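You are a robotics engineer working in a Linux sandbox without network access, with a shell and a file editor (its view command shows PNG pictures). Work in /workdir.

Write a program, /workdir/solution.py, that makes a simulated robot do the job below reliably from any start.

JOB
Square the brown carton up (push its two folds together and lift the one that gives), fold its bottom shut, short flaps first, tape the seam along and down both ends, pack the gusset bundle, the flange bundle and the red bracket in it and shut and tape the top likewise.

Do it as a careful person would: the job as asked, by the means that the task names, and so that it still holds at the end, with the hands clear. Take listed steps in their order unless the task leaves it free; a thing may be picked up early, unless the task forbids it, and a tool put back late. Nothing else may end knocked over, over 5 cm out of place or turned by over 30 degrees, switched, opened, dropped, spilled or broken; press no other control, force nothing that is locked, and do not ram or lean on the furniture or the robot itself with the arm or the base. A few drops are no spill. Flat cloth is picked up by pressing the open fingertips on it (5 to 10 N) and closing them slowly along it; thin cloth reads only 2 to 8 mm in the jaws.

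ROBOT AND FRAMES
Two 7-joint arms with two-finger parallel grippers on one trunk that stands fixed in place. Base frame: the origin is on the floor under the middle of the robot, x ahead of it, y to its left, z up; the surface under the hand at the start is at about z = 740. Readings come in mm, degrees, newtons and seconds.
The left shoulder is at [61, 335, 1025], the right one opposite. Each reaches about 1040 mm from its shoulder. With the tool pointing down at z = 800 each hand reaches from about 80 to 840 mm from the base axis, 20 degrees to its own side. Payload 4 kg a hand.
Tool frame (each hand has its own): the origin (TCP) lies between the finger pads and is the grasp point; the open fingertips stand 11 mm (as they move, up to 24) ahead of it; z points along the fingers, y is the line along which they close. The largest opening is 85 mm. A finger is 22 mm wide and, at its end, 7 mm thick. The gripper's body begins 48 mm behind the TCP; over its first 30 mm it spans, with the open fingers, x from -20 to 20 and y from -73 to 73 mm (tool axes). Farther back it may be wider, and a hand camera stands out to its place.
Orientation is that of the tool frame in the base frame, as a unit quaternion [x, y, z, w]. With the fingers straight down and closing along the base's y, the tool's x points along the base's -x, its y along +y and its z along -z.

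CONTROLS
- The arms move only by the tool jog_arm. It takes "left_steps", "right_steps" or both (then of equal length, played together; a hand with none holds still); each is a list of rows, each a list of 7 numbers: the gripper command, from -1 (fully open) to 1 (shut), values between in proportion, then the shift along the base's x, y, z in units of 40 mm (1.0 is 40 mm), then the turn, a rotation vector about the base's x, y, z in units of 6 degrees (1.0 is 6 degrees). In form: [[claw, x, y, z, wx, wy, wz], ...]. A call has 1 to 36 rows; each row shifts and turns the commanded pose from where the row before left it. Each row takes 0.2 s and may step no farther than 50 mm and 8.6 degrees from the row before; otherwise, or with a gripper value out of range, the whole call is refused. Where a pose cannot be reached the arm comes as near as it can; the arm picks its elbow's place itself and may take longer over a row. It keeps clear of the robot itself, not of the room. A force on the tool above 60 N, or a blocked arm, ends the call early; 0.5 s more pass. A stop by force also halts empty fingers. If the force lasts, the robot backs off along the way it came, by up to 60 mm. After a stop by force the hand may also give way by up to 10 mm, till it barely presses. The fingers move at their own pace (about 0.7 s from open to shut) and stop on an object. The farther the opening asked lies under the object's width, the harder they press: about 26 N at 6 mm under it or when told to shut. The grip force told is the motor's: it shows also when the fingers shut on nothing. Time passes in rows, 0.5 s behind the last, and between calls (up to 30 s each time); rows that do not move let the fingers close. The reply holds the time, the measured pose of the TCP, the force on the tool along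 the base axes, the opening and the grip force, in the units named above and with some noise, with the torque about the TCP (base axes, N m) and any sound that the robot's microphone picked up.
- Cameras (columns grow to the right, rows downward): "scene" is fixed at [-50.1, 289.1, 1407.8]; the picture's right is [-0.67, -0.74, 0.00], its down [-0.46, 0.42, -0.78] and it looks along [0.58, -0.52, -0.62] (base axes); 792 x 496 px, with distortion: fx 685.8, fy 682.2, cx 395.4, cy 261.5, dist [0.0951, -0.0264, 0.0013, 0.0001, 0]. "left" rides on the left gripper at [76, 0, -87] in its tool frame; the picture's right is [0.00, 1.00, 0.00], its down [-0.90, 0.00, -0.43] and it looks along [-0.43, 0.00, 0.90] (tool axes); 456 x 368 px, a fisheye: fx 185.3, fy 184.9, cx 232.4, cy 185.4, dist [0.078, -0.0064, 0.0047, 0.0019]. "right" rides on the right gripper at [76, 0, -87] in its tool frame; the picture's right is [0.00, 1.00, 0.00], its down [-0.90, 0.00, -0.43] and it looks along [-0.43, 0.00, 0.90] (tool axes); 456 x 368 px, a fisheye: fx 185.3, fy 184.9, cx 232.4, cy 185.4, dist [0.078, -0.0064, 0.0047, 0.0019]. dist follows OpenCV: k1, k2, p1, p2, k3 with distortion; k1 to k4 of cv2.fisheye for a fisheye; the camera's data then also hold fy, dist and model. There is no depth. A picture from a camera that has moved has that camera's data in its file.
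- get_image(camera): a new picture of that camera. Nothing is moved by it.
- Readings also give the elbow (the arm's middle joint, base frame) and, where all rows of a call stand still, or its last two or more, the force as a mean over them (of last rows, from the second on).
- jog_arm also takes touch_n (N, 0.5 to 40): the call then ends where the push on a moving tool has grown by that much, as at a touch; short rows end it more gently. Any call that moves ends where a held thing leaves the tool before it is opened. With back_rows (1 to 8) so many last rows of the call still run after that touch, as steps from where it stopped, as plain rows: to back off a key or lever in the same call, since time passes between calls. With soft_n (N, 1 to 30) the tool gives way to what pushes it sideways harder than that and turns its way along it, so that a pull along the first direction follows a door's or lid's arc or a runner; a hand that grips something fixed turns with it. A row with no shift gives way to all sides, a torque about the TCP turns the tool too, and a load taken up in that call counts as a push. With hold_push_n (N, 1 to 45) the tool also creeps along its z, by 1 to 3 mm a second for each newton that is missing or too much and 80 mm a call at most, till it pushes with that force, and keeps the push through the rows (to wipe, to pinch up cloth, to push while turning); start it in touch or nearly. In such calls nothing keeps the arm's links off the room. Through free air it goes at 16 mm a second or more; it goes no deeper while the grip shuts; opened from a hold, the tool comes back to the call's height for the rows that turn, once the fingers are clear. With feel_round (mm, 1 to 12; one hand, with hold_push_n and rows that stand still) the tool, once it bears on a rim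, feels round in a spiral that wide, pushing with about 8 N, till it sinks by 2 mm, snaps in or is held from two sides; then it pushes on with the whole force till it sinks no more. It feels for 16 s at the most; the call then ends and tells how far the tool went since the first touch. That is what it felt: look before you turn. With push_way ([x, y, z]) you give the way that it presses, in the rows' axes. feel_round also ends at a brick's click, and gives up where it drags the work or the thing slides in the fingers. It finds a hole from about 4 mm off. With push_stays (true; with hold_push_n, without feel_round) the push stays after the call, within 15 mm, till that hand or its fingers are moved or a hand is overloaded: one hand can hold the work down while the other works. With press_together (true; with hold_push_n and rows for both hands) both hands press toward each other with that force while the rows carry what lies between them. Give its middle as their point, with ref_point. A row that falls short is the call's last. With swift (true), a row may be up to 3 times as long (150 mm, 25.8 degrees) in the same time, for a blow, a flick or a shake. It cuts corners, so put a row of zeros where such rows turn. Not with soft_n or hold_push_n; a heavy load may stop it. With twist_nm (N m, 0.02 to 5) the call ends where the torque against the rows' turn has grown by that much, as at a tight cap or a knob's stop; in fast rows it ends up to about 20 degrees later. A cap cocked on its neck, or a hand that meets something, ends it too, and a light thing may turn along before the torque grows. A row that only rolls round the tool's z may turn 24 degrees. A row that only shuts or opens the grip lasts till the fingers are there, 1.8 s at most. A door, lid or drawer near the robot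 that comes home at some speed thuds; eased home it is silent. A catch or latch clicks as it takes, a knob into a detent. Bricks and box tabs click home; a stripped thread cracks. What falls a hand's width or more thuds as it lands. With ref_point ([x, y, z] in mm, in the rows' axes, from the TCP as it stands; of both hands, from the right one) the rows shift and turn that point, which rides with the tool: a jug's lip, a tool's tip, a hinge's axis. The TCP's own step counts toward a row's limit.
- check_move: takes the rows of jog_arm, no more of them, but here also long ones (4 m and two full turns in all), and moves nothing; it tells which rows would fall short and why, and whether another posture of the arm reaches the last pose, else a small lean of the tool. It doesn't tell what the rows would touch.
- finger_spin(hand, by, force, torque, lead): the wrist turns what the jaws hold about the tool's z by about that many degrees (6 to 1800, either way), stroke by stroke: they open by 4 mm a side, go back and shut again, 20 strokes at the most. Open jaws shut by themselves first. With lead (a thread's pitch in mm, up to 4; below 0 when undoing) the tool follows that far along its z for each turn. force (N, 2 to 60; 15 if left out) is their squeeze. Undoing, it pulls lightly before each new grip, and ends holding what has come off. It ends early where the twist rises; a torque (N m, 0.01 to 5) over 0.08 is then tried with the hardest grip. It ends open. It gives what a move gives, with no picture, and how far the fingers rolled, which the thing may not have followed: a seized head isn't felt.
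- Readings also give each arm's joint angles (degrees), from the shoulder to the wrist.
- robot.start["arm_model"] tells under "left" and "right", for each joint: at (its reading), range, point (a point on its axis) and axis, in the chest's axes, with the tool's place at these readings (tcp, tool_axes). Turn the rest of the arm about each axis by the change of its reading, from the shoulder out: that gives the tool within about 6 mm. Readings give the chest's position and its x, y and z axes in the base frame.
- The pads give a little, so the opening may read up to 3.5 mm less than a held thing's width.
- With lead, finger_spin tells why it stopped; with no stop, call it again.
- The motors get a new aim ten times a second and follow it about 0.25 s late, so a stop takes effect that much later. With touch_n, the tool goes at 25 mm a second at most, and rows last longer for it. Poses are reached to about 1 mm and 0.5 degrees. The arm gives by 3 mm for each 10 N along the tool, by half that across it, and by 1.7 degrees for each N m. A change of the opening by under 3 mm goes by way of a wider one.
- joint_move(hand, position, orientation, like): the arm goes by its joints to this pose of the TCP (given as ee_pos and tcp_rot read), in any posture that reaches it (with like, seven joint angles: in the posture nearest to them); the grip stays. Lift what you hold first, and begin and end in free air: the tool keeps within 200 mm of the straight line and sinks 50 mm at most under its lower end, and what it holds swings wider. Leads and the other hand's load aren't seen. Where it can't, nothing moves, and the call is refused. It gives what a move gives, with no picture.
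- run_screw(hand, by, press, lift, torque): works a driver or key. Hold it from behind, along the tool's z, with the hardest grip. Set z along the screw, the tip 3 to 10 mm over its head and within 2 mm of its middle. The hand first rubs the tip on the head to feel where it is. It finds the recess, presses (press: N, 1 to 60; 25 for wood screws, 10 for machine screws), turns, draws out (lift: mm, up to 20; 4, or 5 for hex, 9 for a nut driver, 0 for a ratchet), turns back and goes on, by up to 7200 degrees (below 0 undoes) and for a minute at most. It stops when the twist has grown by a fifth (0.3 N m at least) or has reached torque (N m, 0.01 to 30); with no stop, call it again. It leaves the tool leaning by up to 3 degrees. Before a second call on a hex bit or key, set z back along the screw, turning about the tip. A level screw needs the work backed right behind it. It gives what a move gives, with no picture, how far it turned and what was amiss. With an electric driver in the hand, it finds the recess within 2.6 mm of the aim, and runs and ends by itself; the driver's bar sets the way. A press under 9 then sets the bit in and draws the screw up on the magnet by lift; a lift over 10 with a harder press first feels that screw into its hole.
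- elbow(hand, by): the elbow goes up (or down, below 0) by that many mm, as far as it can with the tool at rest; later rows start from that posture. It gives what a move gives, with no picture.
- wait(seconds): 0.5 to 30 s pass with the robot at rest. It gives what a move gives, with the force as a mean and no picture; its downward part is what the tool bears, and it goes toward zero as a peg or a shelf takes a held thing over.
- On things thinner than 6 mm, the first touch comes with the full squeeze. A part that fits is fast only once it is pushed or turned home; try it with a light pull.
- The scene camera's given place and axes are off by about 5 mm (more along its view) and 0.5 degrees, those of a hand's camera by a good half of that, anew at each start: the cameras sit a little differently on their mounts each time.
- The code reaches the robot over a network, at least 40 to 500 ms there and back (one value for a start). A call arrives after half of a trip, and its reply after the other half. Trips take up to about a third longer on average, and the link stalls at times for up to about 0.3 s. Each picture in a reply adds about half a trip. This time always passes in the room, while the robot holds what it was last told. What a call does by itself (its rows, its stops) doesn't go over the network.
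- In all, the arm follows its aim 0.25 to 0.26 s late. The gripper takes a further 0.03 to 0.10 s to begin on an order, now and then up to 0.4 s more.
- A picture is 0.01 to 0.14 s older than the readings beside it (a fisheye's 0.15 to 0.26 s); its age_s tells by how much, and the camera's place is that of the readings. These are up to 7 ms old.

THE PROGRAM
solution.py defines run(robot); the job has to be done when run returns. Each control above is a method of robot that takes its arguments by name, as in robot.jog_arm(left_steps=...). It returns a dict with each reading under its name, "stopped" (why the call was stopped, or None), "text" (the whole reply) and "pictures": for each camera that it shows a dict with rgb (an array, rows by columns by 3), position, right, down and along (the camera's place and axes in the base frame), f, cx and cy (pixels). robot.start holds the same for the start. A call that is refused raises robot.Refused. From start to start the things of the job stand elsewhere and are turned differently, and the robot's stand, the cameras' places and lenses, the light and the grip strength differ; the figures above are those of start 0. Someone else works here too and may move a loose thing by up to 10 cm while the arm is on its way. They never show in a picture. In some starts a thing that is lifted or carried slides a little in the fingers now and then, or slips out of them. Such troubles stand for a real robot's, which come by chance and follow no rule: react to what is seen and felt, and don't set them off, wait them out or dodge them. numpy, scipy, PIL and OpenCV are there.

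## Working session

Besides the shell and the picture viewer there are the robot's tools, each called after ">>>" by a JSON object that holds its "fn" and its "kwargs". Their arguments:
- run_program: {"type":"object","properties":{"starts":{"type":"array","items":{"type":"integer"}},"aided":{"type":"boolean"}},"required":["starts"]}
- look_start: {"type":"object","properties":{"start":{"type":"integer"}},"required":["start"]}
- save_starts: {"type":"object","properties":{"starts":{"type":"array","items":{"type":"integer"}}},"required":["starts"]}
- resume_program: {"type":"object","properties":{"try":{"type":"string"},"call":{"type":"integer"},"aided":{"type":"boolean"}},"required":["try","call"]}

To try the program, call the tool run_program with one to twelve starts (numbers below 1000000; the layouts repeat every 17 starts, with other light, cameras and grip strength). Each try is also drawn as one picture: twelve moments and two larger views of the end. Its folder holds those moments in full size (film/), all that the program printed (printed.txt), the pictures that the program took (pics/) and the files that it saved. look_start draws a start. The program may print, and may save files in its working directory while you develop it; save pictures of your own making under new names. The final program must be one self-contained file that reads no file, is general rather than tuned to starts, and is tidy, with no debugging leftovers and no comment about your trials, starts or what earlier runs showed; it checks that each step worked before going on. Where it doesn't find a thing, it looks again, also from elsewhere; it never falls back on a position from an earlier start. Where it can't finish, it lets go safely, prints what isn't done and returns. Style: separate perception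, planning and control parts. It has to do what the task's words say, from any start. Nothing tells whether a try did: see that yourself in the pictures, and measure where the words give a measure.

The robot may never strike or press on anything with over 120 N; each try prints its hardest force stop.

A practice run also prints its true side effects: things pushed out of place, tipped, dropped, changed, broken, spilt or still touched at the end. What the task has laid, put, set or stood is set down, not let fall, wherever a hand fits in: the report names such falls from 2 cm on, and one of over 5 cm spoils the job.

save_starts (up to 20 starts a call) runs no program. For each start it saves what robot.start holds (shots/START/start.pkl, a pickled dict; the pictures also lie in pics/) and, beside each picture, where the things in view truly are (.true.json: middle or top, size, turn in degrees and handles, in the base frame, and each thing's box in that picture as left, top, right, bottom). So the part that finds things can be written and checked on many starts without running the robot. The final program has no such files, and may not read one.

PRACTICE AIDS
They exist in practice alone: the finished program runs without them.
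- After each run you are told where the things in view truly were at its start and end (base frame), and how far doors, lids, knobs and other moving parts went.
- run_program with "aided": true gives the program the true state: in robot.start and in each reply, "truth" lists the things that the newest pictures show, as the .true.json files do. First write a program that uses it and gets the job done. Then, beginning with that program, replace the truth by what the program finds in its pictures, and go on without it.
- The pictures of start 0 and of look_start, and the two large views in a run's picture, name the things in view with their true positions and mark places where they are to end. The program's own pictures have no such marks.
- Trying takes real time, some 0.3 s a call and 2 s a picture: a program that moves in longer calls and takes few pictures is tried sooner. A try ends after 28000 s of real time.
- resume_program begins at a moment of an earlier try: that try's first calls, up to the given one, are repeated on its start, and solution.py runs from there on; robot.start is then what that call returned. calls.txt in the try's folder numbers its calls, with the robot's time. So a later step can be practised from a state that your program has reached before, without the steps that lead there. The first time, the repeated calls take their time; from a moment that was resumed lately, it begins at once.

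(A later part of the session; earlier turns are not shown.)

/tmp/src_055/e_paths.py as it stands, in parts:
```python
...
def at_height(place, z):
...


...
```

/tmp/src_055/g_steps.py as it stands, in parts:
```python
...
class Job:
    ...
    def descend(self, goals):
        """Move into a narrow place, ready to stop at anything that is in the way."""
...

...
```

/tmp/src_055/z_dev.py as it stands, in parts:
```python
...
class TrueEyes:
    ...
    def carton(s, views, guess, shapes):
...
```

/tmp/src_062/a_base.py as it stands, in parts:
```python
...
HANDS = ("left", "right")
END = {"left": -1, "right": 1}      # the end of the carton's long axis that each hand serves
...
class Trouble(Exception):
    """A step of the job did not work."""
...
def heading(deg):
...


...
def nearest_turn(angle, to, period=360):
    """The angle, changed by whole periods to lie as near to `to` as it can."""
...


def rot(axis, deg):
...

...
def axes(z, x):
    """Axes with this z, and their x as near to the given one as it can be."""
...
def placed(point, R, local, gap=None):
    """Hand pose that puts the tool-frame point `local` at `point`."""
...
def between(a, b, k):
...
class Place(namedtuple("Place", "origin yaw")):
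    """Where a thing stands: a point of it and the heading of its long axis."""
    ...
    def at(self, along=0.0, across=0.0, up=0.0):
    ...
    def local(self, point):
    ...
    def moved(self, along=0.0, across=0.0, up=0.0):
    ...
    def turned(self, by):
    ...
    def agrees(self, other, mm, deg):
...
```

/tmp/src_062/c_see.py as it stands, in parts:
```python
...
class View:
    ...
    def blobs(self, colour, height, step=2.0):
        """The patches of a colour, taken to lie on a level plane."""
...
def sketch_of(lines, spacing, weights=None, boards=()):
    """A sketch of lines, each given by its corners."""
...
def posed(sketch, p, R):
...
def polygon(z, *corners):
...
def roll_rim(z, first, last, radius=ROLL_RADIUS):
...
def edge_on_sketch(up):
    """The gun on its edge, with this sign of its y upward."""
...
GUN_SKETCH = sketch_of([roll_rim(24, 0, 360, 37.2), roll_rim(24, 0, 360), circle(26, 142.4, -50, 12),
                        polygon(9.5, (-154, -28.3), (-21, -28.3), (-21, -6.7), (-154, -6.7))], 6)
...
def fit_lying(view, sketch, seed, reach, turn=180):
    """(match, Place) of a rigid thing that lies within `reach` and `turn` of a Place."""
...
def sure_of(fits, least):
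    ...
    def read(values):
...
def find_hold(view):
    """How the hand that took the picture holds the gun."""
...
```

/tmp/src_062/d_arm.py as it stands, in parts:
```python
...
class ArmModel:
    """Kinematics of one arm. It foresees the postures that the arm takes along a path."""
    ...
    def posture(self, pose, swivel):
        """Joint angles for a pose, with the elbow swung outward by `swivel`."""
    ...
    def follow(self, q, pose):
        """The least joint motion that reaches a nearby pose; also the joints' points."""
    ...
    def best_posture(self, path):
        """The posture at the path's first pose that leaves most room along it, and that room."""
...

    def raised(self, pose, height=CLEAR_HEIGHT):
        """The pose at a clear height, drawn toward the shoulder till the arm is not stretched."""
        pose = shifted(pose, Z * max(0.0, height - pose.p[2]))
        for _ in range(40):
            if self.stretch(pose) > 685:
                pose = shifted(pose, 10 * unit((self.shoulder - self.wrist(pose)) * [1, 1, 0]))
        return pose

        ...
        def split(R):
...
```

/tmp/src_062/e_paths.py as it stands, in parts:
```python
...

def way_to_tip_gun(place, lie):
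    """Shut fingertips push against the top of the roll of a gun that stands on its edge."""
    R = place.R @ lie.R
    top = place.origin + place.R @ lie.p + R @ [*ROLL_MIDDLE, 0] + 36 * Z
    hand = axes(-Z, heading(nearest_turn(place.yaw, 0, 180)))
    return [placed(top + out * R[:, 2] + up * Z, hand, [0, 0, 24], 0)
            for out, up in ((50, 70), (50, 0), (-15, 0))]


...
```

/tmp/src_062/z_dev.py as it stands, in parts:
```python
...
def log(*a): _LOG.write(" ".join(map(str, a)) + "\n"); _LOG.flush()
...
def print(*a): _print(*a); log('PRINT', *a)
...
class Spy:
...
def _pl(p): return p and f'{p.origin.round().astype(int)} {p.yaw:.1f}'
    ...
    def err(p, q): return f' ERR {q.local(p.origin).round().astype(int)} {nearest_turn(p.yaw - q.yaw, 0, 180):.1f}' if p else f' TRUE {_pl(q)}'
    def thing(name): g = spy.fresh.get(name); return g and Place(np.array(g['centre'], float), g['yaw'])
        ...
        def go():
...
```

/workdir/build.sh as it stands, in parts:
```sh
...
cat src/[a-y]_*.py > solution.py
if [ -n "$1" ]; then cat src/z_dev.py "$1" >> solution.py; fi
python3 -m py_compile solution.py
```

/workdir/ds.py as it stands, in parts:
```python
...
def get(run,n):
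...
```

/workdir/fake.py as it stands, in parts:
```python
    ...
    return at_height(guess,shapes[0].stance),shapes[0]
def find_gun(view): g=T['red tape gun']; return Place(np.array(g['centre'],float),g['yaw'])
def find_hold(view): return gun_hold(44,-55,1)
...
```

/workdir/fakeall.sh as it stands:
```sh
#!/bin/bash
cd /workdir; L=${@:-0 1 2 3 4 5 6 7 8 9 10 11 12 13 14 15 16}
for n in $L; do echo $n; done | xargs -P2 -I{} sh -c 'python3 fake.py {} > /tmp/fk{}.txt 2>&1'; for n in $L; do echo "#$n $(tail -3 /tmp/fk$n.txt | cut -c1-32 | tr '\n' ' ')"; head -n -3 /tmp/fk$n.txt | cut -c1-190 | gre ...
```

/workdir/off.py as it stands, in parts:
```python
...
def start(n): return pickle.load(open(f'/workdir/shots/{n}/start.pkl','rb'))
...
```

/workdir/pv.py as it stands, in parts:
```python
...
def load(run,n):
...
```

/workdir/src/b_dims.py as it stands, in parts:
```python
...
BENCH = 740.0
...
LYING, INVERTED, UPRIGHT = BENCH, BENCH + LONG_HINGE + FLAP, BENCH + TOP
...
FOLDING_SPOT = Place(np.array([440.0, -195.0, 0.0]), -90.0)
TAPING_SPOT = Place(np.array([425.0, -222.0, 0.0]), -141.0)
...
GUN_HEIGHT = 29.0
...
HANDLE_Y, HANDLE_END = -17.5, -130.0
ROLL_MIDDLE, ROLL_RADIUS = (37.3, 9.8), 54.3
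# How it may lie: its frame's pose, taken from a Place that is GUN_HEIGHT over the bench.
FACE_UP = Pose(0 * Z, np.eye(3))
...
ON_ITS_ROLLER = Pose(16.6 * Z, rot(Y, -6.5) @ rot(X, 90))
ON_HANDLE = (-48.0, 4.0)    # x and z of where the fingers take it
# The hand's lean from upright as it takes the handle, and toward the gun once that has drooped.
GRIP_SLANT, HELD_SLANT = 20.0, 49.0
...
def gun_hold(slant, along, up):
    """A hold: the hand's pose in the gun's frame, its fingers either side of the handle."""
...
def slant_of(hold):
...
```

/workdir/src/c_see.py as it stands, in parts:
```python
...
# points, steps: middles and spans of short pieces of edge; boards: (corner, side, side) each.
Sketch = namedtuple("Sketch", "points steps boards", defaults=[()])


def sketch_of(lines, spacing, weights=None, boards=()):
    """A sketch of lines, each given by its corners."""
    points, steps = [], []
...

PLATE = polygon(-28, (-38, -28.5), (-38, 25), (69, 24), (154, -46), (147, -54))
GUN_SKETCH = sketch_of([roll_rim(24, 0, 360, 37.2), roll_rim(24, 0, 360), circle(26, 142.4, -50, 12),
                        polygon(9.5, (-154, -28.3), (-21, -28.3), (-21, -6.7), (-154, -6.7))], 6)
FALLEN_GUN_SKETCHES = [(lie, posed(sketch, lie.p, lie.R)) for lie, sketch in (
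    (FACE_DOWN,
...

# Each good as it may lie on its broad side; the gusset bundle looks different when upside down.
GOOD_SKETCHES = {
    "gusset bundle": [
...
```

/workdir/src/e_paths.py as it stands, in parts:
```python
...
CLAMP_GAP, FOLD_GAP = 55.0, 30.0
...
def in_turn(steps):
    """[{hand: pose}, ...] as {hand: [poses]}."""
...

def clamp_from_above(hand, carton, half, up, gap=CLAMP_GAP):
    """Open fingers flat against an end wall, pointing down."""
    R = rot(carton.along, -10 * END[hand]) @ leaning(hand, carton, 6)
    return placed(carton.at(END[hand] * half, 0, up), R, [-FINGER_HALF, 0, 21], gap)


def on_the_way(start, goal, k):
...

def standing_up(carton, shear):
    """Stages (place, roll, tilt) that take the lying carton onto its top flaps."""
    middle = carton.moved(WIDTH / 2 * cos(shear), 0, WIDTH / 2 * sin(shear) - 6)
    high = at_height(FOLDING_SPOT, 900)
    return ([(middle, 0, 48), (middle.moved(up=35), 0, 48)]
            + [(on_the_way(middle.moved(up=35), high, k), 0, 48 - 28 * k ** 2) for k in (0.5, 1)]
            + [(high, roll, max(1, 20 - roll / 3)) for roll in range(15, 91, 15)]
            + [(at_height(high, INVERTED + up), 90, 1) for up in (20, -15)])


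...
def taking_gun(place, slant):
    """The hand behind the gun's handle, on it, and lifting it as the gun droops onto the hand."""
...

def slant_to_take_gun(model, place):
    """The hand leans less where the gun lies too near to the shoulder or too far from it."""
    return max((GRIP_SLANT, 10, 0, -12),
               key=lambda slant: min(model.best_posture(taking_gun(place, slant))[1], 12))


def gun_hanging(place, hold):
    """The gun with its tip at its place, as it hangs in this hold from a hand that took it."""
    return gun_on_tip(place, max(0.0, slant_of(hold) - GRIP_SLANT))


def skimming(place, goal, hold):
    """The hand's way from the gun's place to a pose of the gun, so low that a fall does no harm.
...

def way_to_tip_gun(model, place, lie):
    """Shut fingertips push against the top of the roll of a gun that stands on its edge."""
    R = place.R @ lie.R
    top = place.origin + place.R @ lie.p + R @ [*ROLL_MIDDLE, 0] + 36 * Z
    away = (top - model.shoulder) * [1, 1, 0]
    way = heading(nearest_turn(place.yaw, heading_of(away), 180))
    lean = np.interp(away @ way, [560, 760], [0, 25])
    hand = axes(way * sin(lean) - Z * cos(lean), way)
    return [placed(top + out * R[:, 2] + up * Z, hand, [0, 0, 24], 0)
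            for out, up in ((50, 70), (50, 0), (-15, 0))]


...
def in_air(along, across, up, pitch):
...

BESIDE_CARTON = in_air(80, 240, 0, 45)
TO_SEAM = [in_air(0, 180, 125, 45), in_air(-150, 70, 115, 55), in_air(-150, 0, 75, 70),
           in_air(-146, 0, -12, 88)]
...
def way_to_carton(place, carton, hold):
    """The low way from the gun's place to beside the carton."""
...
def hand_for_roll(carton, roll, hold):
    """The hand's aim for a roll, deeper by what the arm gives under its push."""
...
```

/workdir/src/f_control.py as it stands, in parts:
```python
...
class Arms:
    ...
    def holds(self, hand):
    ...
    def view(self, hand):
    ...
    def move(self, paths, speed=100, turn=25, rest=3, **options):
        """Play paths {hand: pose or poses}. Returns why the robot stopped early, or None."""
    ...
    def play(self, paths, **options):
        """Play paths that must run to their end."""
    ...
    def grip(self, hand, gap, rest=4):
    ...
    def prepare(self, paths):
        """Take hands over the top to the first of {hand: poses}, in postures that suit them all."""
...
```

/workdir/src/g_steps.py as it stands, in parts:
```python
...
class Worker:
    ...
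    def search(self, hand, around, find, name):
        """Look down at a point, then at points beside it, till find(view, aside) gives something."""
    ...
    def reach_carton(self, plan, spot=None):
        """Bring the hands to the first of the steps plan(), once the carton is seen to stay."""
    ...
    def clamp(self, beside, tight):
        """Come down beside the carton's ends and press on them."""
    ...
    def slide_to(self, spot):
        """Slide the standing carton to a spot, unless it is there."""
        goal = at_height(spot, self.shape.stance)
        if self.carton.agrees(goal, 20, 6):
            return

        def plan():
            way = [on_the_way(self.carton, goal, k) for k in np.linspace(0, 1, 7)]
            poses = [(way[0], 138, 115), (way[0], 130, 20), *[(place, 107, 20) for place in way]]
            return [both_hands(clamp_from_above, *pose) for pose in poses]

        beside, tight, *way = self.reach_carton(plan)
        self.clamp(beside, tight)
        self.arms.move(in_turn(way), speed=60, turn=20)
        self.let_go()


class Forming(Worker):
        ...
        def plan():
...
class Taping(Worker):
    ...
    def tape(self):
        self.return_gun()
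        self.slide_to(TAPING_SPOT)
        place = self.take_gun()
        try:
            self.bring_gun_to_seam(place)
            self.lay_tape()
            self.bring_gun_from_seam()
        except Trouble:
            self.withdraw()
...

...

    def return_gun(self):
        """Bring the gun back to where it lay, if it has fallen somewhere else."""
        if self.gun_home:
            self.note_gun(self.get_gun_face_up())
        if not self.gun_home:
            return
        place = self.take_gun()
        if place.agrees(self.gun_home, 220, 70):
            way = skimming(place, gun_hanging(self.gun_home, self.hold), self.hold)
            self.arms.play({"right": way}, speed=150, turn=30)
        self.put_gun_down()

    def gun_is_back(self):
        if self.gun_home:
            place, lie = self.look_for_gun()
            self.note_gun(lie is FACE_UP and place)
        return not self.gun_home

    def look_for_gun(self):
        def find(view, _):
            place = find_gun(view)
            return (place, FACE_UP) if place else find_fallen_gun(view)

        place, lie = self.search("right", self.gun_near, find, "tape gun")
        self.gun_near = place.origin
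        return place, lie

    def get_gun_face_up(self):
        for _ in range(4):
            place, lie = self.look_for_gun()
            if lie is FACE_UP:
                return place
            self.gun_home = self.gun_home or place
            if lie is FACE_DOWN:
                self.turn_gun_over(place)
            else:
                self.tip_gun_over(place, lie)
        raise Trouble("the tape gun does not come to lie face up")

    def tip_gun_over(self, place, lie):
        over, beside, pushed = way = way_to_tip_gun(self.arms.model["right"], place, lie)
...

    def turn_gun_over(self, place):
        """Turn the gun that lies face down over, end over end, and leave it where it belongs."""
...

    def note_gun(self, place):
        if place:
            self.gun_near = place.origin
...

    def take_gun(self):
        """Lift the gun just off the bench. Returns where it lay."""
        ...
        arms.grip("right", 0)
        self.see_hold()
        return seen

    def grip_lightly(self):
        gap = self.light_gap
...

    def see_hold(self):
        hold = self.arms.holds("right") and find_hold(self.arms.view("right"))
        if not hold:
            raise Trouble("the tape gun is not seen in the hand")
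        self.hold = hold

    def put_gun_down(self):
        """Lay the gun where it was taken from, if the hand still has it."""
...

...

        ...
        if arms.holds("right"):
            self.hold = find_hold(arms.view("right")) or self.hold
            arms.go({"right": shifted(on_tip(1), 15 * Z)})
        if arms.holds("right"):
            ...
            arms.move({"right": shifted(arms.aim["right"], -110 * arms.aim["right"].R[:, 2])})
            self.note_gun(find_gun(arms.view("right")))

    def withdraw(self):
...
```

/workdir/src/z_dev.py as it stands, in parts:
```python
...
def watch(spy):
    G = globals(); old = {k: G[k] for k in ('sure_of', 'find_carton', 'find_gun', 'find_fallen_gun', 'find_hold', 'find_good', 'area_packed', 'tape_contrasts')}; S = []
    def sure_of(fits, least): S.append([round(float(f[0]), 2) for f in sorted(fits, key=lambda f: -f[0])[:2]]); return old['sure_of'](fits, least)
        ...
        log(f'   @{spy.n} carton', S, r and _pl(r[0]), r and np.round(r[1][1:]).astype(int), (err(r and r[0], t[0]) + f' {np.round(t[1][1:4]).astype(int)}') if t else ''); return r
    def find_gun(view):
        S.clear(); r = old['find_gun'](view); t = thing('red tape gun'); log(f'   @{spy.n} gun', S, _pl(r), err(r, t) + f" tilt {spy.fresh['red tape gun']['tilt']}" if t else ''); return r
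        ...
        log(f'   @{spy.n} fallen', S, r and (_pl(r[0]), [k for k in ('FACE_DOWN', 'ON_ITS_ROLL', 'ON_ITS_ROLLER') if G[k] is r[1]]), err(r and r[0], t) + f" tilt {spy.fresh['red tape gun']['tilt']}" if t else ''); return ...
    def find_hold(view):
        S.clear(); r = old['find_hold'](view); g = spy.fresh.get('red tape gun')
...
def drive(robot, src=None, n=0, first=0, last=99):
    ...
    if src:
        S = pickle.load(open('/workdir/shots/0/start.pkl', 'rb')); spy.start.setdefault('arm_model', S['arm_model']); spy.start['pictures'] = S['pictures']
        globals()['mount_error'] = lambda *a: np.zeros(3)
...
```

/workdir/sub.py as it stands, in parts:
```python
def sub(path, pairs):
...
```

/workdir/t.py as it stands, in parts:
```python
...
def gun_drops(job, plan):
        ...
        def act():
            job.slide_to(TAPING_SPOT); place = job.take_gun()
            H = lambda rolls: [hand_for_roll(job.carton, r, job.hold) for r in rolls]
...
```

```bash
cd /workdir; cp -r src /tmp/src_063; cat > /tmp/ed.py <<'EOF'
import sys; sys.path.insert(0,'/workdir')
from sub import sub
sub('src/b_dims.py',[(("# How it may lie: its frame's pose","ON_HANDLE = "),"")])
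sub('src/c_see.py',[(("FALLEN_GUN_SKETCHES = [","\n# Each good as it may lie"),
'''FACE_UP = lie_of(GUN_SKETCH, 0, 0, 0)
FACE_DOWN = lie_of(sketch_of([PLATE, HANDLE - 9.5 * Z, roll_rim(-24, 15, 140, 37.2),
                              roll_rim(-24, 10, 155)], 6), -2, -3.7, 180)
GUN_LIES = (FACE_UP, FACE_DOWN,
            lie_of(edge_on_sketch(1), 16.6, -6.5, 90),      # on its roller
            lie_of(edge_on_sketch(-1), 20.7, -21.3, -90),   # on its roll
            lie_of(edge_on_sketch(-1), 12, -35, -90))       # and with its handle off the bench
'''),
("PLATE = polygon(-28,", '''def lie_of(sketch, height, pitch, roll):
    R = rot(Y, pitch) @ rot(X, roll)
    return Lie(height * Z, R, posed(sketch, height * Z, R))


HANDLE = polygon(0, (-38, -28.3), (-154, -28.3), (-154, -6.7), (-38, -6.7))[:4]
PLATE = polygon(-28,'''),
('''defaults=[()])

''','''defaults=[()])
# A way for the gun to lie: its frame's pose from a Place GUN_HEIGHT over the bench, and its looks.
Lie = namedtuple("Lie", "p R sketch")

'''),
(("def find_gun(view):","def find_hold(view):"),'''def fit_gun(view, seeds, lies, reach, turn):
    """(match, (Place, Lie)) of the tape gun for each of these lies near each of these places."""
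    fits = [(fit_lying(view, lie.sketch, seed, reach, turn), lie)
            for seed, lie in product(seeds, lies)]
    return [(score, (place, lie)) for (score, place), lie in fits]


def find_gun(view):
    """The tape gun's place and lie, found from its red hub or else from its red handle."""
    hubs = [at_height(blob.place, BENCH + GUN_HEIGHT) for blob in view.blobs("red", BENCH + 53)
            if blob.area > 2800]
    handles = [blob.place.turned(turn).moved(90) for blob in view.blobs("red", BENCH + GUN_HEIGHT)
               if blob.area > 1200 and blob.tray < 0.5 for turn in (0, 180)]
    return (sure_of(fit_gun(view, hubs, [FACE_UP], 45, 180), 0.9)
            or sure_of(fit_gun(view, handles, GUN_LIES, 36, 30), 0.87))


def find_gun_again(view, place):
    return sure_of(fit_gun(view, [place], GUN_LIES, 18, 8), 0.75)


''')])
sub('src/d_arm.py',[("    def raised(self, pose,",'''    def easiest(self, path_of, choices, enough):
        """The first choice whose path leaves enough room, or else the one that leaves most."""
        rooms = []
        for choice in choices:
            rooms.append(self.best_posture(path_of(choice))[1])
            if rooms[-1] >= enough:
                break
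        return choices[np.argmax(rooms)]

    def raised(self, pose,''')])
sub('src/e_paths.py',[(("def slant_to_take_gun(model, place):","def gun_hanging("),'''def as_if_face_up(place, lie):
    """Where the gun would lie face up to have its handle where it is in this lie."""
    handle = np.array([ON_HANDLE[0], HANDLE_Y, 0])
    return place.moved(*(lie.p + lie.R @ handle - handle))


'''),
(("def way_to_tip_gun(model, place, lie):","    return [placed(top + out"),'''def way_to_tip_gun(place, lie):
    """Shut fingertips push against the top of the roll of a gun that stands on its edge."""
    R = place.R @ lie.R
    top = place.origin + place.R @ lie.p + R @ [*ROLL_MIDDLE, 0] + 36 * Z
    hand = axes(-Z, heading(nearest_turn(place.yaw, 0, 180)))
'''),
("in_air(80, 240, 0, 45)","in_air(66, 300, 0, 45)"),
("def clamp_from_above(hand, carton, half, up, gap=CLAMP_GAP):","def clamp_from_above(hand, carton, half, up, gap=CLAMP_GAP, roll=10):"),
("rot(carton.along, -10 * END[hand])","rot(carton.along, -roll * END[hand])"),
("def standing_up(carton, shear):",'''def sliding(models, carton, goal):
    """Steps that come down beside the standing carton's ends, clamp it and slide it to a goal.

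    A hand leans aside along its wall where it would come too near to its shoulder.
    """
    way = [on_the_way(carton, goal, k) for k in np.linspace(0, 1, 7)]
    stages = [(carton, 138, 115), (carton, 130, 20), *[(place, 107, 20) for place in way]]

    def path(hand, roll):
        return [clamp_from_above(hand, *stage, roll=roll) for stage in stages]

    paths = [path(hand, models[hand].easiest(partial(path, hand), (10, 30, -30), 4)) for hand in HANDS]
    return [dict(zip(HANDS, poses)) for poses in zip(*paths)]


def standing_up(carton, shear):''')])
sub('src/g_steps.py',[(("\n        def plan():\n            way = [on_the_way","        self.clamp(beside, tight)\n        self.arms.move(in_turn(way), speed=60"),
'''        beside, tight, *way = self.reach_carton(lambda: sliding(self.arms.model, self.carton, goal))
'''),
("        place = self.take_gun()\n        try:\n","""        place, lie = self.look_for_gun()
        if lie is not FACE_UP:
            self.gun_home = place
            raise Trouble("the tape gun does not lie face up")
        place = self.take_gun(place, lie)
        try:
"""),
(("    def return_gun(self):","    def turn_gun_over(self, place):"),'''    def return_gun(self):
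        """If the gun has fallen, bring it back to where it lay, and right it there."""
        for _ in range(4):
            astray = self.gun_astray()
            if not astray:
                return
            place, lie = astray
            if lie is FACE_UP or not place.agrees(self.gun_home, 90, 35):
                self.fetch_gun(place, lie)
            elif lie is FACE_DOWN:
                self.turn_gun_over(place)
            else:
                self.tip_gun_over(place, lie)
        raise Trouble("the tape gun does not come to lie as it lay")

    def gun_is_back(self):
        return not self.gun_astray()

    def gun_astray(self):
        """The gun's place and lie, unless it lies as it was found."""
        found = self.gun_home and self.look_for_gun()
        return self.gun_home and found

    def look_for_gun(self):
        found = self.search("right", self.gun_near, lambda view, _: find_gun(view), "tape gun")
        self.note_gun(*found)
        return found

    def note_gun(self, place, lie):
        self.gun_near = place.origin
        if self.gun_home and lie is FACE_UP and place.agrees(self.gun_home, 25, 15):
            self.gun_home = None

    def fetch_gun(self, place, lie):
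        place = self.take_gun(place, lie)
        if self.arms.holds("right") and place.agrees(self.gun_home, 250, 70):
            way = skimming(place, gun_hanging(self.gun_home, self.hold), self.hold)
            self.arms.play({"right": way}, speed=150, turn=30)
        self.put_gun_down()

    def tip_gun_over(self, place, lie):
        over, beside, pushed = way = way_to_tip_gun(place, lie)
        self.arms.prepare({"right": way})
        self.arms.descend({"right": beside})
        self.arms.move({"right": pushed}, touch_n=9)

'''),
(("    def note_gun(self, place):\n        if place:","    def grip_lightly(self):"),'''    def take_gun(self, place, lie):
        """Lift the gun by its handle just off the bench. Returns where it lay."""
        arms, taking = self.arms, partial(taking_gun, as_if_face_up(place, lie))
        slant = arms.model["right"].easiest(taking, (GRIP_SLANT, 10, 0, -12), 12)
        arms.prepare({"right": taking(slant)})
        found = find_gun_again(arms.view("right"), place)
        if not found:
            raise Trouble("the tape gun is no longer where it was seen")
        place = as_if_face_up(*found)
        _, near, on_handle, *lifting = taking_gun(place, slant)
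        arms.go({"right": near})
        arms.descend({"right": on_handle})
        self.grip_lightly()
        self.gun_home, self.hold = self.gun_home or place, gun_hold(HELD_SLANT, *ON_HANDLE)
        arms.move({"right": lifting}, speed=60)
        arms.grip("right", 0)
        self.see_hold()
        return place

'''),
(("    def see_hold(self):","    def put_gun_down(self):"),'''    def see_hold(self):
        """Look how the gun sits in the hand. Returns whether it is seen there."""
        hold = self.arms.holds("right") and find_hold(self.arms.view("right"))
        self.hold = hold or self.hold
        return bool(hold)

'''),
('''            self.hold = find_hold(arms.view("right")) or self.hold
''','''            self.see_hold()
'''),
('''            self.note_gun(find_gun(arms.view("right")))
''','''            found = find_gun_again(arms.view("right"), self.gun_home)
            if found:
                self.note_gun(*found)
'''),
('''        self.see_hold()
        if slant_of(self.hold) < 35:
            raise Trouble("the tape gun has turned in the fingers")
''','''        if not self.see_hold() or slant_of(self.hold) < 35:
            raise Trouble("the tape gun does not sit in the fingers as it should")
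''')])
sub('src/z_dev.py',[("'find_fallen_gun', ","'find_gun_again', "),
(("    def find_gun(view):","    def find_hold(view):"),'''    def gun_log(name, *a):
        S.clear(); r = old[name](*a); t = thing('red tape gun')
        log(f'   @{spy.n} {name}', S, r and (_pl(r[0]), 'lie', [i for i, l in enumerate(GUN_LIES) if l is r[1]]), err(r and r[0], t) + f" tilt {spy.fresh['red tape gun']['tilt']}" if t else ''); return r
    find_gun, find_gun_again = partial(gun_log, 'find_gun'), partial(gun_log, 'find_gun_again')
''')])
sub('fake.py',[("def find_gun(view): g=T['red tape gun']; return Place(np.array(g['centre'],float),g['yaw'])","def find_gun(view): g=T['red tape gun']; return Place(np.array(g['centre'],float),g['yaw']),FACE_UP\ndef find_gun_again(view,place): return find_gun(view)")])
sub('t.py',[("place = job.take_gun()","place = job.take_gun(*job.look_for_gun())")])
EOF
python3 /tmp/ed.py; ./build.sh t.py; cat > /tmp/chk.py <<'EOF'
exec(open('/workdir/pv.py').read())
S=pickle.load(open('/workdir/shots/0/start.pkl','rb')); M={h:ArmModel(S,h) for h in HANDS}
def rooms(c,g):
    way = [on_the_way(c, g, k) for k in np.linspace(0, 1, 7)]
    stages = [(c, 138, 115), (c, 130, 20), *[(place, 107, 20) for place in way]]
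    return [[round(float(M[h].best_posture([clamp_from_above(h,*s,roll=r) for s in stages])[1])) for r in (10,30,-30)] for h in HANDS]
for z in (INVERTED,UPRIGHT):
    F,T=at_height(FOLDING_SPOT,z),at_height(TAPING_SPOT,z); P=lambda x,y,a:Place(np.array([x,y,z]),a)
    for c,g in ((F,T),(T,F),(P(310,-146,-159),T),(P(330,-297,-135),T),(P(340,-222,-141),T),(P(340,-195,-90),F),(P(540,-195,-90),F),(P(440,-95,-90),F),(P(440,-295,-90),F),(P(525,-222,-141),T)):
        print(c.origin,c.yaw,rooms(c,g))
EOF
python3 /tmp/chk.py
```

```text
[ 440. -195.  864.] -90.0 [[15, 6, -12], [14, 16, -4]]
[ 425. -222.  864.] -141.0 [[17, 9, -462], [10, 19, -4]]
[ 310. -146.  864.] -159 [[29, 26, -25], [-4, -8, 3]]
[ 330. -297.  864.] -135 [[30, 22, -218], [10, 17, -18]]
[ 340. -222.  864.] -141 [[30, 28, -106], [7, 15, -12]]
[ 340. -195.  864.] -90 [[14, 12, 21], [30, 24, -13]]
[ 540. -195.  864.] -90 [[15, 8, -18], [29, 1, 6]]
[440. -95. 864.] -90 [[13, 11, 17], [29, 17, -1]]
[ 440. -295.  864.] -90 [[15, 5, -20], [30, 13, 6]]
[ 525. -222.  864.] -141 [[-9, 28, -161], [12, 23, 3]]
[ 440. -195.  790.] -90.0 [[15, 0, -36], [18, 26, -11]]
[ 425. -222.  790.] -141.0 [[16, 8, -87], [9, 23, -10]]
[ 310. -146.  790.] -159 [[29, 26, -15], [-10, -11, -7]]
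[ 330. -297.  790.] -135 [[30, 21, -93], [4, 23, -21]]
[ 340. -222.  790.] -141 [[30, 26, -398], [-6, 14, -12]]
[ 340. -195.  790.] -90 [[15, 16, 23], [30, 30, -12]]
[ 540. -195.  790.] -90 [[15, 6, -13], [29, 12, -3]]
[440. -95. 790.] -90 [[13, 12, 23], [28, 28, -2]]
[ 440. -295.  790.] -90 [[15, 9, 2], [30, 23, -2]]
[ 525. -222.  790.] -141 [[3, 27, -261], [17, 23, -6]]
```

```bash
cd /workdir; cat > /tmp/ev.py <<'EOF'
exec(open('/workdir/pv.py').read())
from multiprocessing import Pool
cv2.setNumThreads(1)
def one(a):
    run,n=a; v=load(run,n); g=v.T['red tape gun']; t=Place(np.array([*g['centre'][:2],769.]),g['yaw']); close='look_for_gun' not in v.d['tag']
    S=[]; G=globals(); old=G['sure_of']
    def so(f,l): S.append([round(float(x[0]),2) for x in sorted(f,key=lambda x:-x[0])[:2]]); return old(f,l)
    G['sure_of']=so; t0=time.time()
    r=find_gun_again(v,t.moved(3,-4).turned(2)) if close else find_gun(v); G['sure_of']=old
    lie=r and [i for i,l in enumerate(GUN_LIES) if l is r[1]][0]
    e=r and (np.linalg.norm(t.local(r[0].origin)[:2]).round(),round(nearest_turn(r[0].yaw-t.yaw,0)))
    want={0:[0],9:[0],10:[0],176:[1],90:[2,3,4]}.get(g['tilt'],[])
    ok=r and lie in want and e[0]<12 and abs(e[1])<5
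    return ok,f"{run} {n} {'close' if close else 'far'} tilt {g['tilt']} z{g['centre'][2]} {S} lie {lie} err {e} {time.time()-t0:.1f}s",S,close,g['tilt']
jobs=[];seen=set()
for f in sorted(glob.glob('/workdir/runs/06[23]_start*/ds/*.pkl')):
    d=pickle.load(open(f,'rb')); g=d['truth'].get('red tape gun'); tag=d['tag'].split('<')
    if not g or not ('look_for_gun' in tag or tag[0]=='take_gun'): continue
    run=f.split('/')[3]; key=(run,tuple(g['centre']),tuple((d['hand'][0]/25).round()))
    if key in seen: continue
    seen.add(key); jobs.append((run,int(f.split('/')[-1][:-4])))
print(len(jobs))
with Pool(2) as p: R=p.map(one,jobs,4)
print(sum(bool(r[0]) for r in R))
for r in R:
    if not r[0]: print(r[1])
print('close face-up scores',np.percentile([r[2][0] for r in R if r[3] and r[4]==0],[0,5,50,100],axis=0))
EOF
OMP_NUM_THREADS=1 timeout 570 python3 /tmp/ev.py | cut -c1-130
```

```text
260
239
062_start85 295 far tilt 90 z791.0 [[0.63], [0.9, 0.89]] lie 4 err (np.float64(12.0), -1) 1.5s
062_start93 247 far tilt 90 z789.0 [[0.66], []] lie None err None 0.6s
062_start93 249 far tilt 90 z789.0 [[], [0.64, 0.52]] lie None err None 1.1s
063_start104 201 far tilt 176 z767.0 [[], []] lie None err None 0.1s
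063_start104 203 far tilt 176 z767.0 [[], []] lie None err None 0.1s
063_start104 205 far tilt 176 z767.0 [[], []] lie None err None 0.1s
063_start104 207 far tilt 176 z767.0 [[], []] lie None err None 0.1s
063_start104 209 far tilt 176 z767.0 [[], []] lie None err None 0.1s
063_start104 223 far tilt 176 z767.0 [[], []] lie None err None 0.1s
063_start104 234 far tilt 176 z767.0 [[], []] lie None err None 0.1s
063_start105 101 far tilt 90 z789.0 [[0.72, 0.64], [0.94, 0.9]] lie 2 err (np.float64(8.0), -8) 1.8s
063_start107 240 far tilt 60 z794.0 [[0.7], [0.86, 0.86]] lie None err None 2.2s
063_start107 242 far tilt 60 z794.0 [[0.48], [0.83, 0.8]] lie None err None 1.1s
063_start107 244 far tilt 60 z794.0 [[0.88, 0.85], [0.89, 0.87]] lie 4 err (np.float64(14.0), 2) 2.4s
063_start108 218 far tilt 90 z781.0 [[], []] lie None err None 0.0s
063_start108 220 far tilt 90 z781.0 [[], []] lie None err None 0.0s
063_start108 224 far tilt 90 z781.0 [[], []] lie None err None 0.1s
063_start108 250 far tilt 90 z781.0 [[], [0.93, 0.85]] lie 2 err (np.float64(132.0), 132) 1.1s
063_start108 256 far tilt 90 z781.0 [[0.59], [0.86, 0.79]] lie None err None 1.3s
063_start108 258 far tilt 90 z781.0 [[], [0.86, 0.79]] lie None err None 1.1s
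063_start108 272 far tilt 90 z781.0 [[], []] lie None err None 0.1s
close face-up scores [[1.  0.6]
 [1.  0.6]
 [1.  0.7]
 [1.  0.7]]
```

```bash
cd /workdir; cat runs/0{59,60,61,62,63}_start*/log.txt | grep -E "@[0-9]+ (red bracket|gusset|flange)" > /tmp/g.txt; wc -l < /tmp/g.txt; grep -c None /tmp/g.txt; for f in runs/0{59,60,61,62,63}_start*/log.txt; do grep -B1 -E "@[0-9]+ (red bracket|gusset|flange).*None" $f | sed -E "s/ \| .*//" | tr '\n' ' ' | sed "s#^#${f:5:13} #" | cut -c1-260 | grep .; done | head -20; python3 - <<'EOF'
import re,numpy as np
for name in ('red bracket','gusset','flange'):
    s=[float(m[1]) for l in open('/tmp/g.txt') if name in l for m in [re.search(r'\[\[([\d.]+)',l)] if m]
    print(name,len(s),np.percentile(s,[0,2,10,50]))
EOF
./fakeall.sh 1 3
```

```text
182
12
061_start79/l [279] search<take_good 738s    @280 flange bundle [[], []] None  TRUE [488 -49 758] 1.0 tilt 16 -- [284] take_good<pack 748s    @285 flange bundle [[], []] None  TRUE [488 -49 758] 1.0 tilt 16 -- [287] search<take_good 755s    @288 flange bundle 
red bracket 52 [0.62   0.7148 0.96   0.995 ]
gusset 54 [0.94  0.95  0.953 0.99 ]
flange 64 [0.97   0.9726 0.98   1.    ]
#1 15 The carton is packed, shut and t cpu 15 
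[89] bring_gun_to_seam<tape 258s | r [455 -435 1151] q[-69 56 -77 61 -7 107 -33] !! right J6 limit
[299] bring_gun_to_seam<tape 749s | r [455 -435 1077] q[-71 61 -75 70 -2 99 -28] !! right J6 limit
[360] 889s | l [509 -107 1075] F[0. 0. 20.] g85/0 q[27 43 -3
#3 16 The carton is packed, shut and t cpu 15 
[13] square 38s | l [378 -128 765] q[-1 72 -53 109 -23 1 -74] | r [354 -268 877] q[24 45 -27 105 40 87 -174] !! right J7 limit
[14] square 40s | r [351 -283 925] q[21 38 -28 106 38 91 -169] !! right J7 limit
[361] 903s | l [509 -107 1075] F[0. 0. 20.] g85/0 q[32 41 -2
```

```bash
cd /workdir; grep -h "bring_gun_to_seam" runs/06[23]_start{92,94,95,97,98,100,110,111,112,113}/log.txt 2>/dev/null | grep "^\[[0-9]*\] bring" | grep "| r" | grep -v "| l" | sed -E 's/ F\[[^]]*\]//' | cut -c1-130 | head -24; ./fakeall.sh 2>&1 | grep -E "^#|limit|stretch" | cut -c1-130
```

```text
[91] bring_gun_to_seam<tape 292s | r [451 -438 1149] g22/23 q[-62 46 -47 62 -25 112 -17] 
[92] bring_gun_to_seam<tape 294s | r [451 -437 1148] g22/22 q[-62 46 -47 62 -25 112 -17] 
[93] bring_gun_to_seam<tape 295s | r [450 -434 1150] g22/23 q[-63 45 -47 63 -25 112 -17] 
[94] bring_gun_to_seam<tape joint_move 297s | r [449 -435 1150] g22/23 q[-68 52 -66 62 -14 108 -27] 
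[95] bring_gun_to_seam<tape 301s | r [557 -114 1048] g22/23 q[-12 57 -48 45 -9 102 -74] 
[97] bring_gun_to_seam<tape 303s | r [558 -115 1049] g22/22 q[-12 58 -47 44 -9 103 -75] 
[338] bring_gun_to_seam<tape 888s | r [450 -437 1075] g22/22 q[-62 44 -37 73 -25 103 -5] 
[339] bring_gun_to_seam<tape 889s | r [450 -437 1075] g22/22 q[-62 44 -37 73 -25 103 -4] 
[340] bring_gun_to_seam<tape joint_move 891s | r [450 -438 1077] g22/22 q[-71 55 -66 72 -10 98 -21] 
[341] bring_gun_to_seam<tape 896s | r [560 -117 977] g22/23 q[-13 59 -46 53 -5 93 -70] 
[343] bring_gun_to_seam<tape 898s | r [561 -119 979] g22/22 q[-13 59 -46 53 -5 94 -70] 
[93] bring_gun_to_seam<tape 299s | r [450 -435 1150] g22/34 q[-69 58 -79 62 -6 107 -35] 
[94] bring_gun_to_seam<tape 300s | r [450 -435 1150] g22/34 q[-69 58 -79 62 -6 107 -35] 
[95] bring_gun_to_seam<tape 305s | r [558 -113 1048] g22/34 q[-13 60 -56 44 -2 102 -78] 
[97] bring_gun_to_seam<tape 307s | r [558 -111 1048] g22/35 q[-13 60 -56 44 -2 102 -78] 
[320] bring_gun_to_seam<tape 866s | r [447 -435 1076] g22/34 q[-72 62 -78 72 -1 98 -30] 
[321] bring_gun_to_seam<tape 867s | r [448 -435 1076] g22/34 q[-72 62 -78 72 -1 98 -30] 
[322] bring_gun_to_seam<tape 871s | r [560 -114 974] g22/34 q[-15 63 -54 53 0 93 -73] 
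[324] bring_gun_to_seam<tape 874s | r [558 -112 973] g22/35 q[-15 62 -54 53 0 93 -74] 
[92] bring_gun_to_seam<tape 311s | r [439 -438 1150] g22/21 q[-68 47 -57 65 -20 108 -21] 
[93] bring_gun_to_seam<tape 313s | r [439 -438 1150] g22/20 q[-68 47 -57 65 -20 108 -21] 
[94] bring_gun_to_seam<tape 314s | r [445 -437 1153] g22/21 q[-67 47 -57 64 -20 109 -22] 
[95] bring_gun_to_seam<tape joint_move 316s | r [445 -437 1154] g22/20 q[-70 51 -67 64 -14 107 -27] 
[96] bring_gun_to_seam<tape 320s | r [560 -120 1051] g22/21 q[-12 57 -48 45 -8 102 -75] 
#0 19 The carton is packed, shut and t cpu 15 
[90] bring_gun_to_seam<tape 269s | r [455 -435 1151] q[-69 58 -82 61 -4 106 -36] !! right J6 limit
[137] put_gun_down<tape 386s | r [360 -454 878] q[-56 12 -41 140 48 15 -55] !! right J4 limit
[301] bring_gun_to_seam<tape 773s | r [455 -435 1077] q[-71 63 -80 70 1 99 -31] !! right J6 limit
[348] put_gun_down<tape 891s | r [360 -454 878] q[-56 12 -41 140 48 15 -55] !! right J4 limit
#1 15 The carton is packed, shut and t cpu 15 
[89] bring_gun_to_seam<tape 258s | r [455 -435 1151] q[-69 56 -77 61 -7 107 -33] !! right J6 limit
[299] bring_gun_to_seam<tape 749s | r [455 -435 1077] q[-71 61 -75 70 -2 99 -28] !! right J6 limit
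#2 17 The carton is packed, shut and t cpu 14 
[89] bring_gun_to_seam<tape 258s | r [455 -435 1151] q[-69 58 -82 61 -3 106 -36] !! right J6 limit
[300] bring_gun_to_seam<tape 762s | r [455 -435 1077] q[-71 63 -80 70 1 99 -31] !! right J6 limit
#3 16 The carton is packed, shut and t cpu 14 
[13] square 38s | l [378 -128 765] q[-1 72 -53 109 -23 1 -74] | r [354 -268 877] q[24 45 -27 105 40 87 -174] !! right J7 limit
[14] square 40s | r [351 -283 925] q[21 38 -28 106 38 91 -169] !! right J7 limit
#4 16 The carton is packed, shut and t cpu 14 
#5 18 The carton is packed, shut and t cpu 14 
[88] bring_gun_to_seam<tape 256s | r [455 -435 1151] q[-62 45 -47 62 -25 112 -16] !! right J6 limit
[300] bring_gun_to_seam<tape 774s | r [455 -435 1077] q[-62 47 -42 70 -22 104 -8] !! right J6 limit
#6 14 The carton is packed, shut and t cpu 13 
[87] bring_gun_to_seam<tape 238s | r [455 -435 1151] q[-62 45 -47 62 -24 111 -17] !! right J6 limit
[297] bring_gun_to_seam<tape 746s | r [455 -435 1077] q[-61 47 -41 70 -23 104 -7] !! right J6 limit
#7 16 The carton is packed, shut and t cpu 13 
[89] bring_gun_to_seam<tape 258s | r [455 -435 1151] q[-63 45 -49 62 -24 111 -17] !! right J6 limit
[299] bring_gun_to_seam<tape 755s | r [455 -435 1077] q[-61 47 -41 70 -23 104 -7] !! right J6 limit
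#8 16 The carton is packed, shut and t cpu 14 
[31] search<look_for_carton 85s | l [440 -24 1075] q[-33 58 -63 116 -76 41 -118] | r [440 -366 1075] q[-42 47 0 91 -55 117 -123] !
[89] bring_gun_to_seam<tape 259s | r [455 -435 1151] q[-63 45 -49 62 -24 111 -18] !! right J6 limit
[299] bring_gun_to_seam<tape 765s | r [455 -435 1077] q[-61 47 -41 70 -23 104 -7] !! right J6 limit
#9 14 The carton is packed, shut and t cpu 15 
[15] search<look_for_carton 44s | l [450 -100 1075] q[-1 40 -47 76 -23 63 -94] | r [380 -273 1075] q[17 32 -28 83 33 116 -158] !! 
[88] bring_gun_to_seam<tape 259s | r [455 -435 1151] q[-63 46 -51 62 -23 111 -18] !! right J6 limit
[297] bring_gun_to_seam<tape 751s | r [455 -435 1077] q[-61 47 -41 70 -23 104 -7] !! right J6 limit
#10 21 The carton is packed, shut and t cpu 17 
[303] bring_gun_to_seam<tape 791s | r [455 -435 1077] q[-63 49 -47 70 -20 103 -10] !! right J6 limit
#11 16 The carton is packed, shut and t cpu 16 
[89] bring_gun_to_seam<tape 258s | r [455 -435 1151] q[-62 45 -48 62 -24 111 -17] !! right J6 limit
[299] bring_gun_to_seam<tape 746s | r [455 -435 1077] q[-62 47 -43 70 -22 104 -8] !! right J6 limit
#12 19 The carton is packed, shut and t cpu 15 
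[91] bring_gun_to_seam<tape 271s | r [455 -435 1151] q[-62 45 -48 62 -24 111 -17] !! right J6 limit
[302] bring_gun_to_seam<tape 779s | r [455 -435 1077] q[-61 47 -42 70 -23 104 -7] !! right J6 limit
#13 15 The carton is packed, shut and t cpu 15 
[90] bring_gun_to_seam<tape 268s | r [455 -435 1151] q[-63 45 -49 62 -23 111 -18] !! right J6 limit
[299] bring_gun_to_seam<tape 760s | r [455 -435 1077] q[-62 47 -43 70 -22 104 -8] !! right J6 limit
#14 19 The carton is packed, shut and t cpu 14 
[92] bring_gun_to_seam<tape 282s | r [455 -435 1151] q[-69 57 -78 61 -6 106 -34] !! right J6 limit
[129] bring_gun_from_seam<tape 374s | r [455 -486 873] q[-69 33 -59 124 57 28 -36] !! right J6 limit
[303] bring_gun_to_seam<tape 781s | r [455 -435 1077] q[-71 61 -77 70 -1 99 -29] !! right J6 limit
[340] bring_gun_from_seam<tape 873s | r [455 -486 873] q[-69 33 -58 124 56 28 -34] !! right J6 limit
[351] search<look_for_carton 890s | l [341 -114 1075] q[-18 44 -90 106 28 30 22] | r [389 -479 1075] q[2 -8 30 111 176 -57 -157] !
#15 17 The carton is packed, shut and t cpu 12 
[90] bring_gun_to_seam<tape 268s | r [455 -435 1151] q[-62 45 -47 62 -25 111 -16] !! right J6 limit
[300] bring_gun_to_seam<tape 756s | r [455 -435 1077] q[-62 47 -42 70 -22 104 -8] !! right J6 limit
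#16 19 The carton is packed, shut and t cpu 15 
[14] square 43s | l [395 -169 765] q[1 78 -59 94 24 19 -114] | r [349 -303 877] q[16 45 -28 106 39 87 -176] !! right J7 limit
[15] square 46s | r [344 -317 925] q[14 38 -29 107 37 91 -171] !! right J7 limit
[90] bring_gun_to_seam<tape 264s | r [455 -435 1151] q[-69 58 -81 61 -4 106 -36] !! right J6 limit
[302] bring_gun_to_seam<tape 778s | r [455 -435 1077] q[-71 63 -80 70 1 99 -31] !! right J6 limit
```

```bash
cd /workdir; cat > /tmp/chk.py <<'EOF'
exec(open('/workdir/pv.py').read())
S=pickle.load(open('/workdir/shots/0/start.pkl','rb')); m=ArmModel(S,'right'); hold=gun_hold(43,-55,0)
homes=[Place(np.array([x,y,769.]),a) for x,y,a in ((452,-542,-12),(526,-538,-27),(450,-487,13),(482,-628,21),(482,-471,-6),(571,-690,0))]
for b in ((80,240),(66,300),(40,245),(50,260),(30,230),(20,240),(60,270)):
    out=[]
    for z in (INVERTED,UPRIGHT):
        c=at_height(TAPING_SPOT,z); BESIDE_CARTON=in_air(*b,0,45)
        for h in homes:
            p=[*way_to_carton(h,c,hold),hand_for_roll(c,TO_SEAM[0],hold)]
            q=m.posture(p[0],20); Q=[]; before=p[0]
            for g in p:
                for k in np.linspace(0,1,5)[1:]: q=m.follow(q,between(before,g,k))[0]; Q.append(q)
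                before=g
            out.append(round(np.abs(np.array(Q)[:,5]).max()))
    print(b,c.at(*b)[:2].round(),out)
EOF
python3 /tmp/chk.py
```

```text
(80, 240) [ 514. -459.] [108, 106, 112, 116, 107, 114, 103, 103, 104, 107, 103, 105]
(66, 300) [ 563. -497.] [113, 113, 114, 116, 113, 115, 113, 113, 114, 116, 113, 115]
(40, 245) [ 548. -438.] [107, 106, 112, 116, 107, 114, 101, 101, 103, 107, 101, 105]
(50, 260) [ 550. -456.] [108, 106, 112, 116, 107, 114, 104, 104, 106, 108, 104, 107]
(30, 230) [ 546. -420.] [107, 106, 112, 116, 107, 113, 99, 98, 103, 107, 99, 105]
(20, 240) [ 560. -421.] [107, 106, 112, 116, 107, 113, 99, 99, 103, 107, 99, 105]
(60, 270) [ 548. -470.] [108, 107, 112, 116, 107, 114, 107, 107, 108, 110, 107, 109]
```

```bash
cd /workdir && grep -n "BESIDE_CARTON" src/*.py && cat t.py && cat build.sh && wc -l src/*.py
```

```text
src/e_paths.py:266:BESIDE_CARTON = in_air(66, 300, 0, 45)
src/e_paths.py:289:    return skimming(place, gun_rolling(carton, *BESIDE_CARTON[:2]), hold)
START = int(os.getcwd().split('start')[-1]) if 'start' in os.getcwd() else 0
def gun_truth(job, label):
    g = job.arms.robot.T.get('red tape gun'); log('   @@', label, g and {k: g[k] for k in ('centre', 'yaw', 'tilt', 'handles') if k in g})
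def drop_on(job, path, k):
    arms = job.arms
    rows = arms.rows({'right': path}, 150, 30, 3)[0]['right']; i = int(k * (len(rows) - 3))
    rows = rows[:i] + [[0.1] + r[1:] for r in rows[i:i + 3]]
    for f in range(0, len(rows), 36): arms.note(arms.robot.jog_arm(right_steps=rows[f:f + 36]))
    arms.take_aim_from_readings('right'); arms.grip('right', 0); arms.emptied_over['right'] = np.array([*arms.pose('right').p[:2], BENCH])
def gun_drops(job, plan):
    arms = job.arms
    for phase, k in plan:
        if arms.robot.n > 330: return
        def act():
            job.slide_to(TAPING_SPOT); place = job.take_gun(*job.look_for_gun())
            H = lambda rolls: [hand_for_roll(job.carton, r, job.hold) for r in rolls]
            low = way_to_carton(place, job.carton, job.hold)
            if phase == 'to': drop_on(job, low + H(TO_SEAM), k)
            else:
                arms.play({'right': low + H(FROM_SEAM[::-1])}, speed=150, turn=30)
                drop_on(job, H(FROM_SEAM[1:]) + low[::-1], k)
            job.withdraw(); job.put_gun_down(); return True
        log(f'=== drop {phase} {k} from call {arms.robot.n}')
        job.attempt(Step('drop', 0, 0), act); arms.robot.T.pop('red tape gun', None)
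        arms.rise(*HANDS); job.attempt(Step('look', 0, 0), lambda: (job.look_for_gun(), arms.robot.get_image(camera='right'))); gun_truth(job, f'landed {phase} {k}')
        globals()['ATTEMPTS'] = 2
        if not job.perform(Step('put back', job.return_gun, job.gun_is_back)): gun_truth(job, 'stuck'); return
        job.look_for_carton(job.shape)
GUN = {102: [('back', .55), ('to', .75), ('to', .38), ('to', .9), ('back', .7)], 103: [('to', .38), ('to', 1), ('back', .62), ('to', .8), ('to', .62)],
       104: [('back', .62), ('to', .65), ('to', .85), ('back', .5), ('to', .95)], 105: [('to', .7), ('back', .58), ('to', .88), ('to', .42), ('to', .78)],
       106: [('to', .8), ('to', .34), ('to', .68), ('back', .66), ('to', 1)], 107: [('to', .9), ('back', .52), ('to', .72), ('to', .6), ('to', .83)],
       108: [('to', .62), ('to', .77), ('back', .6), ('to', .97), ('to', .4)], 109: [('to', .85), ('to', .66), ('to', .36), ('to', .74), ('back', 0)]}
def run(robot):
    if START in GUN:
        old = _Job.steps
        def steps(self): return old(self)[:4] + [Step('drops', lambda: gun_drops(self, GUN[START]), lambda: True)]
        _Job.steps = steps
    drive(robot)
#!/bin/bash
# build.sh [test file]: final program without an argument, else with the dev tail and the test
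cd /workdir
cat src/[a-y]_*.py > solution.py
if [ -n "$1" ]; then cat src/z_dev.py "$1" >> solution.py; fi
python3 -m py_compile solution.py
  122 src/a_base.py
   67 src/b_dims.py
  467 src/c_see.py
  142 src/d_arm.py
  329 src/e_paths.py
  217 src/f_control.py
  568 src/g_steps.py
  113 src/z_dev.py
 2025 total
```

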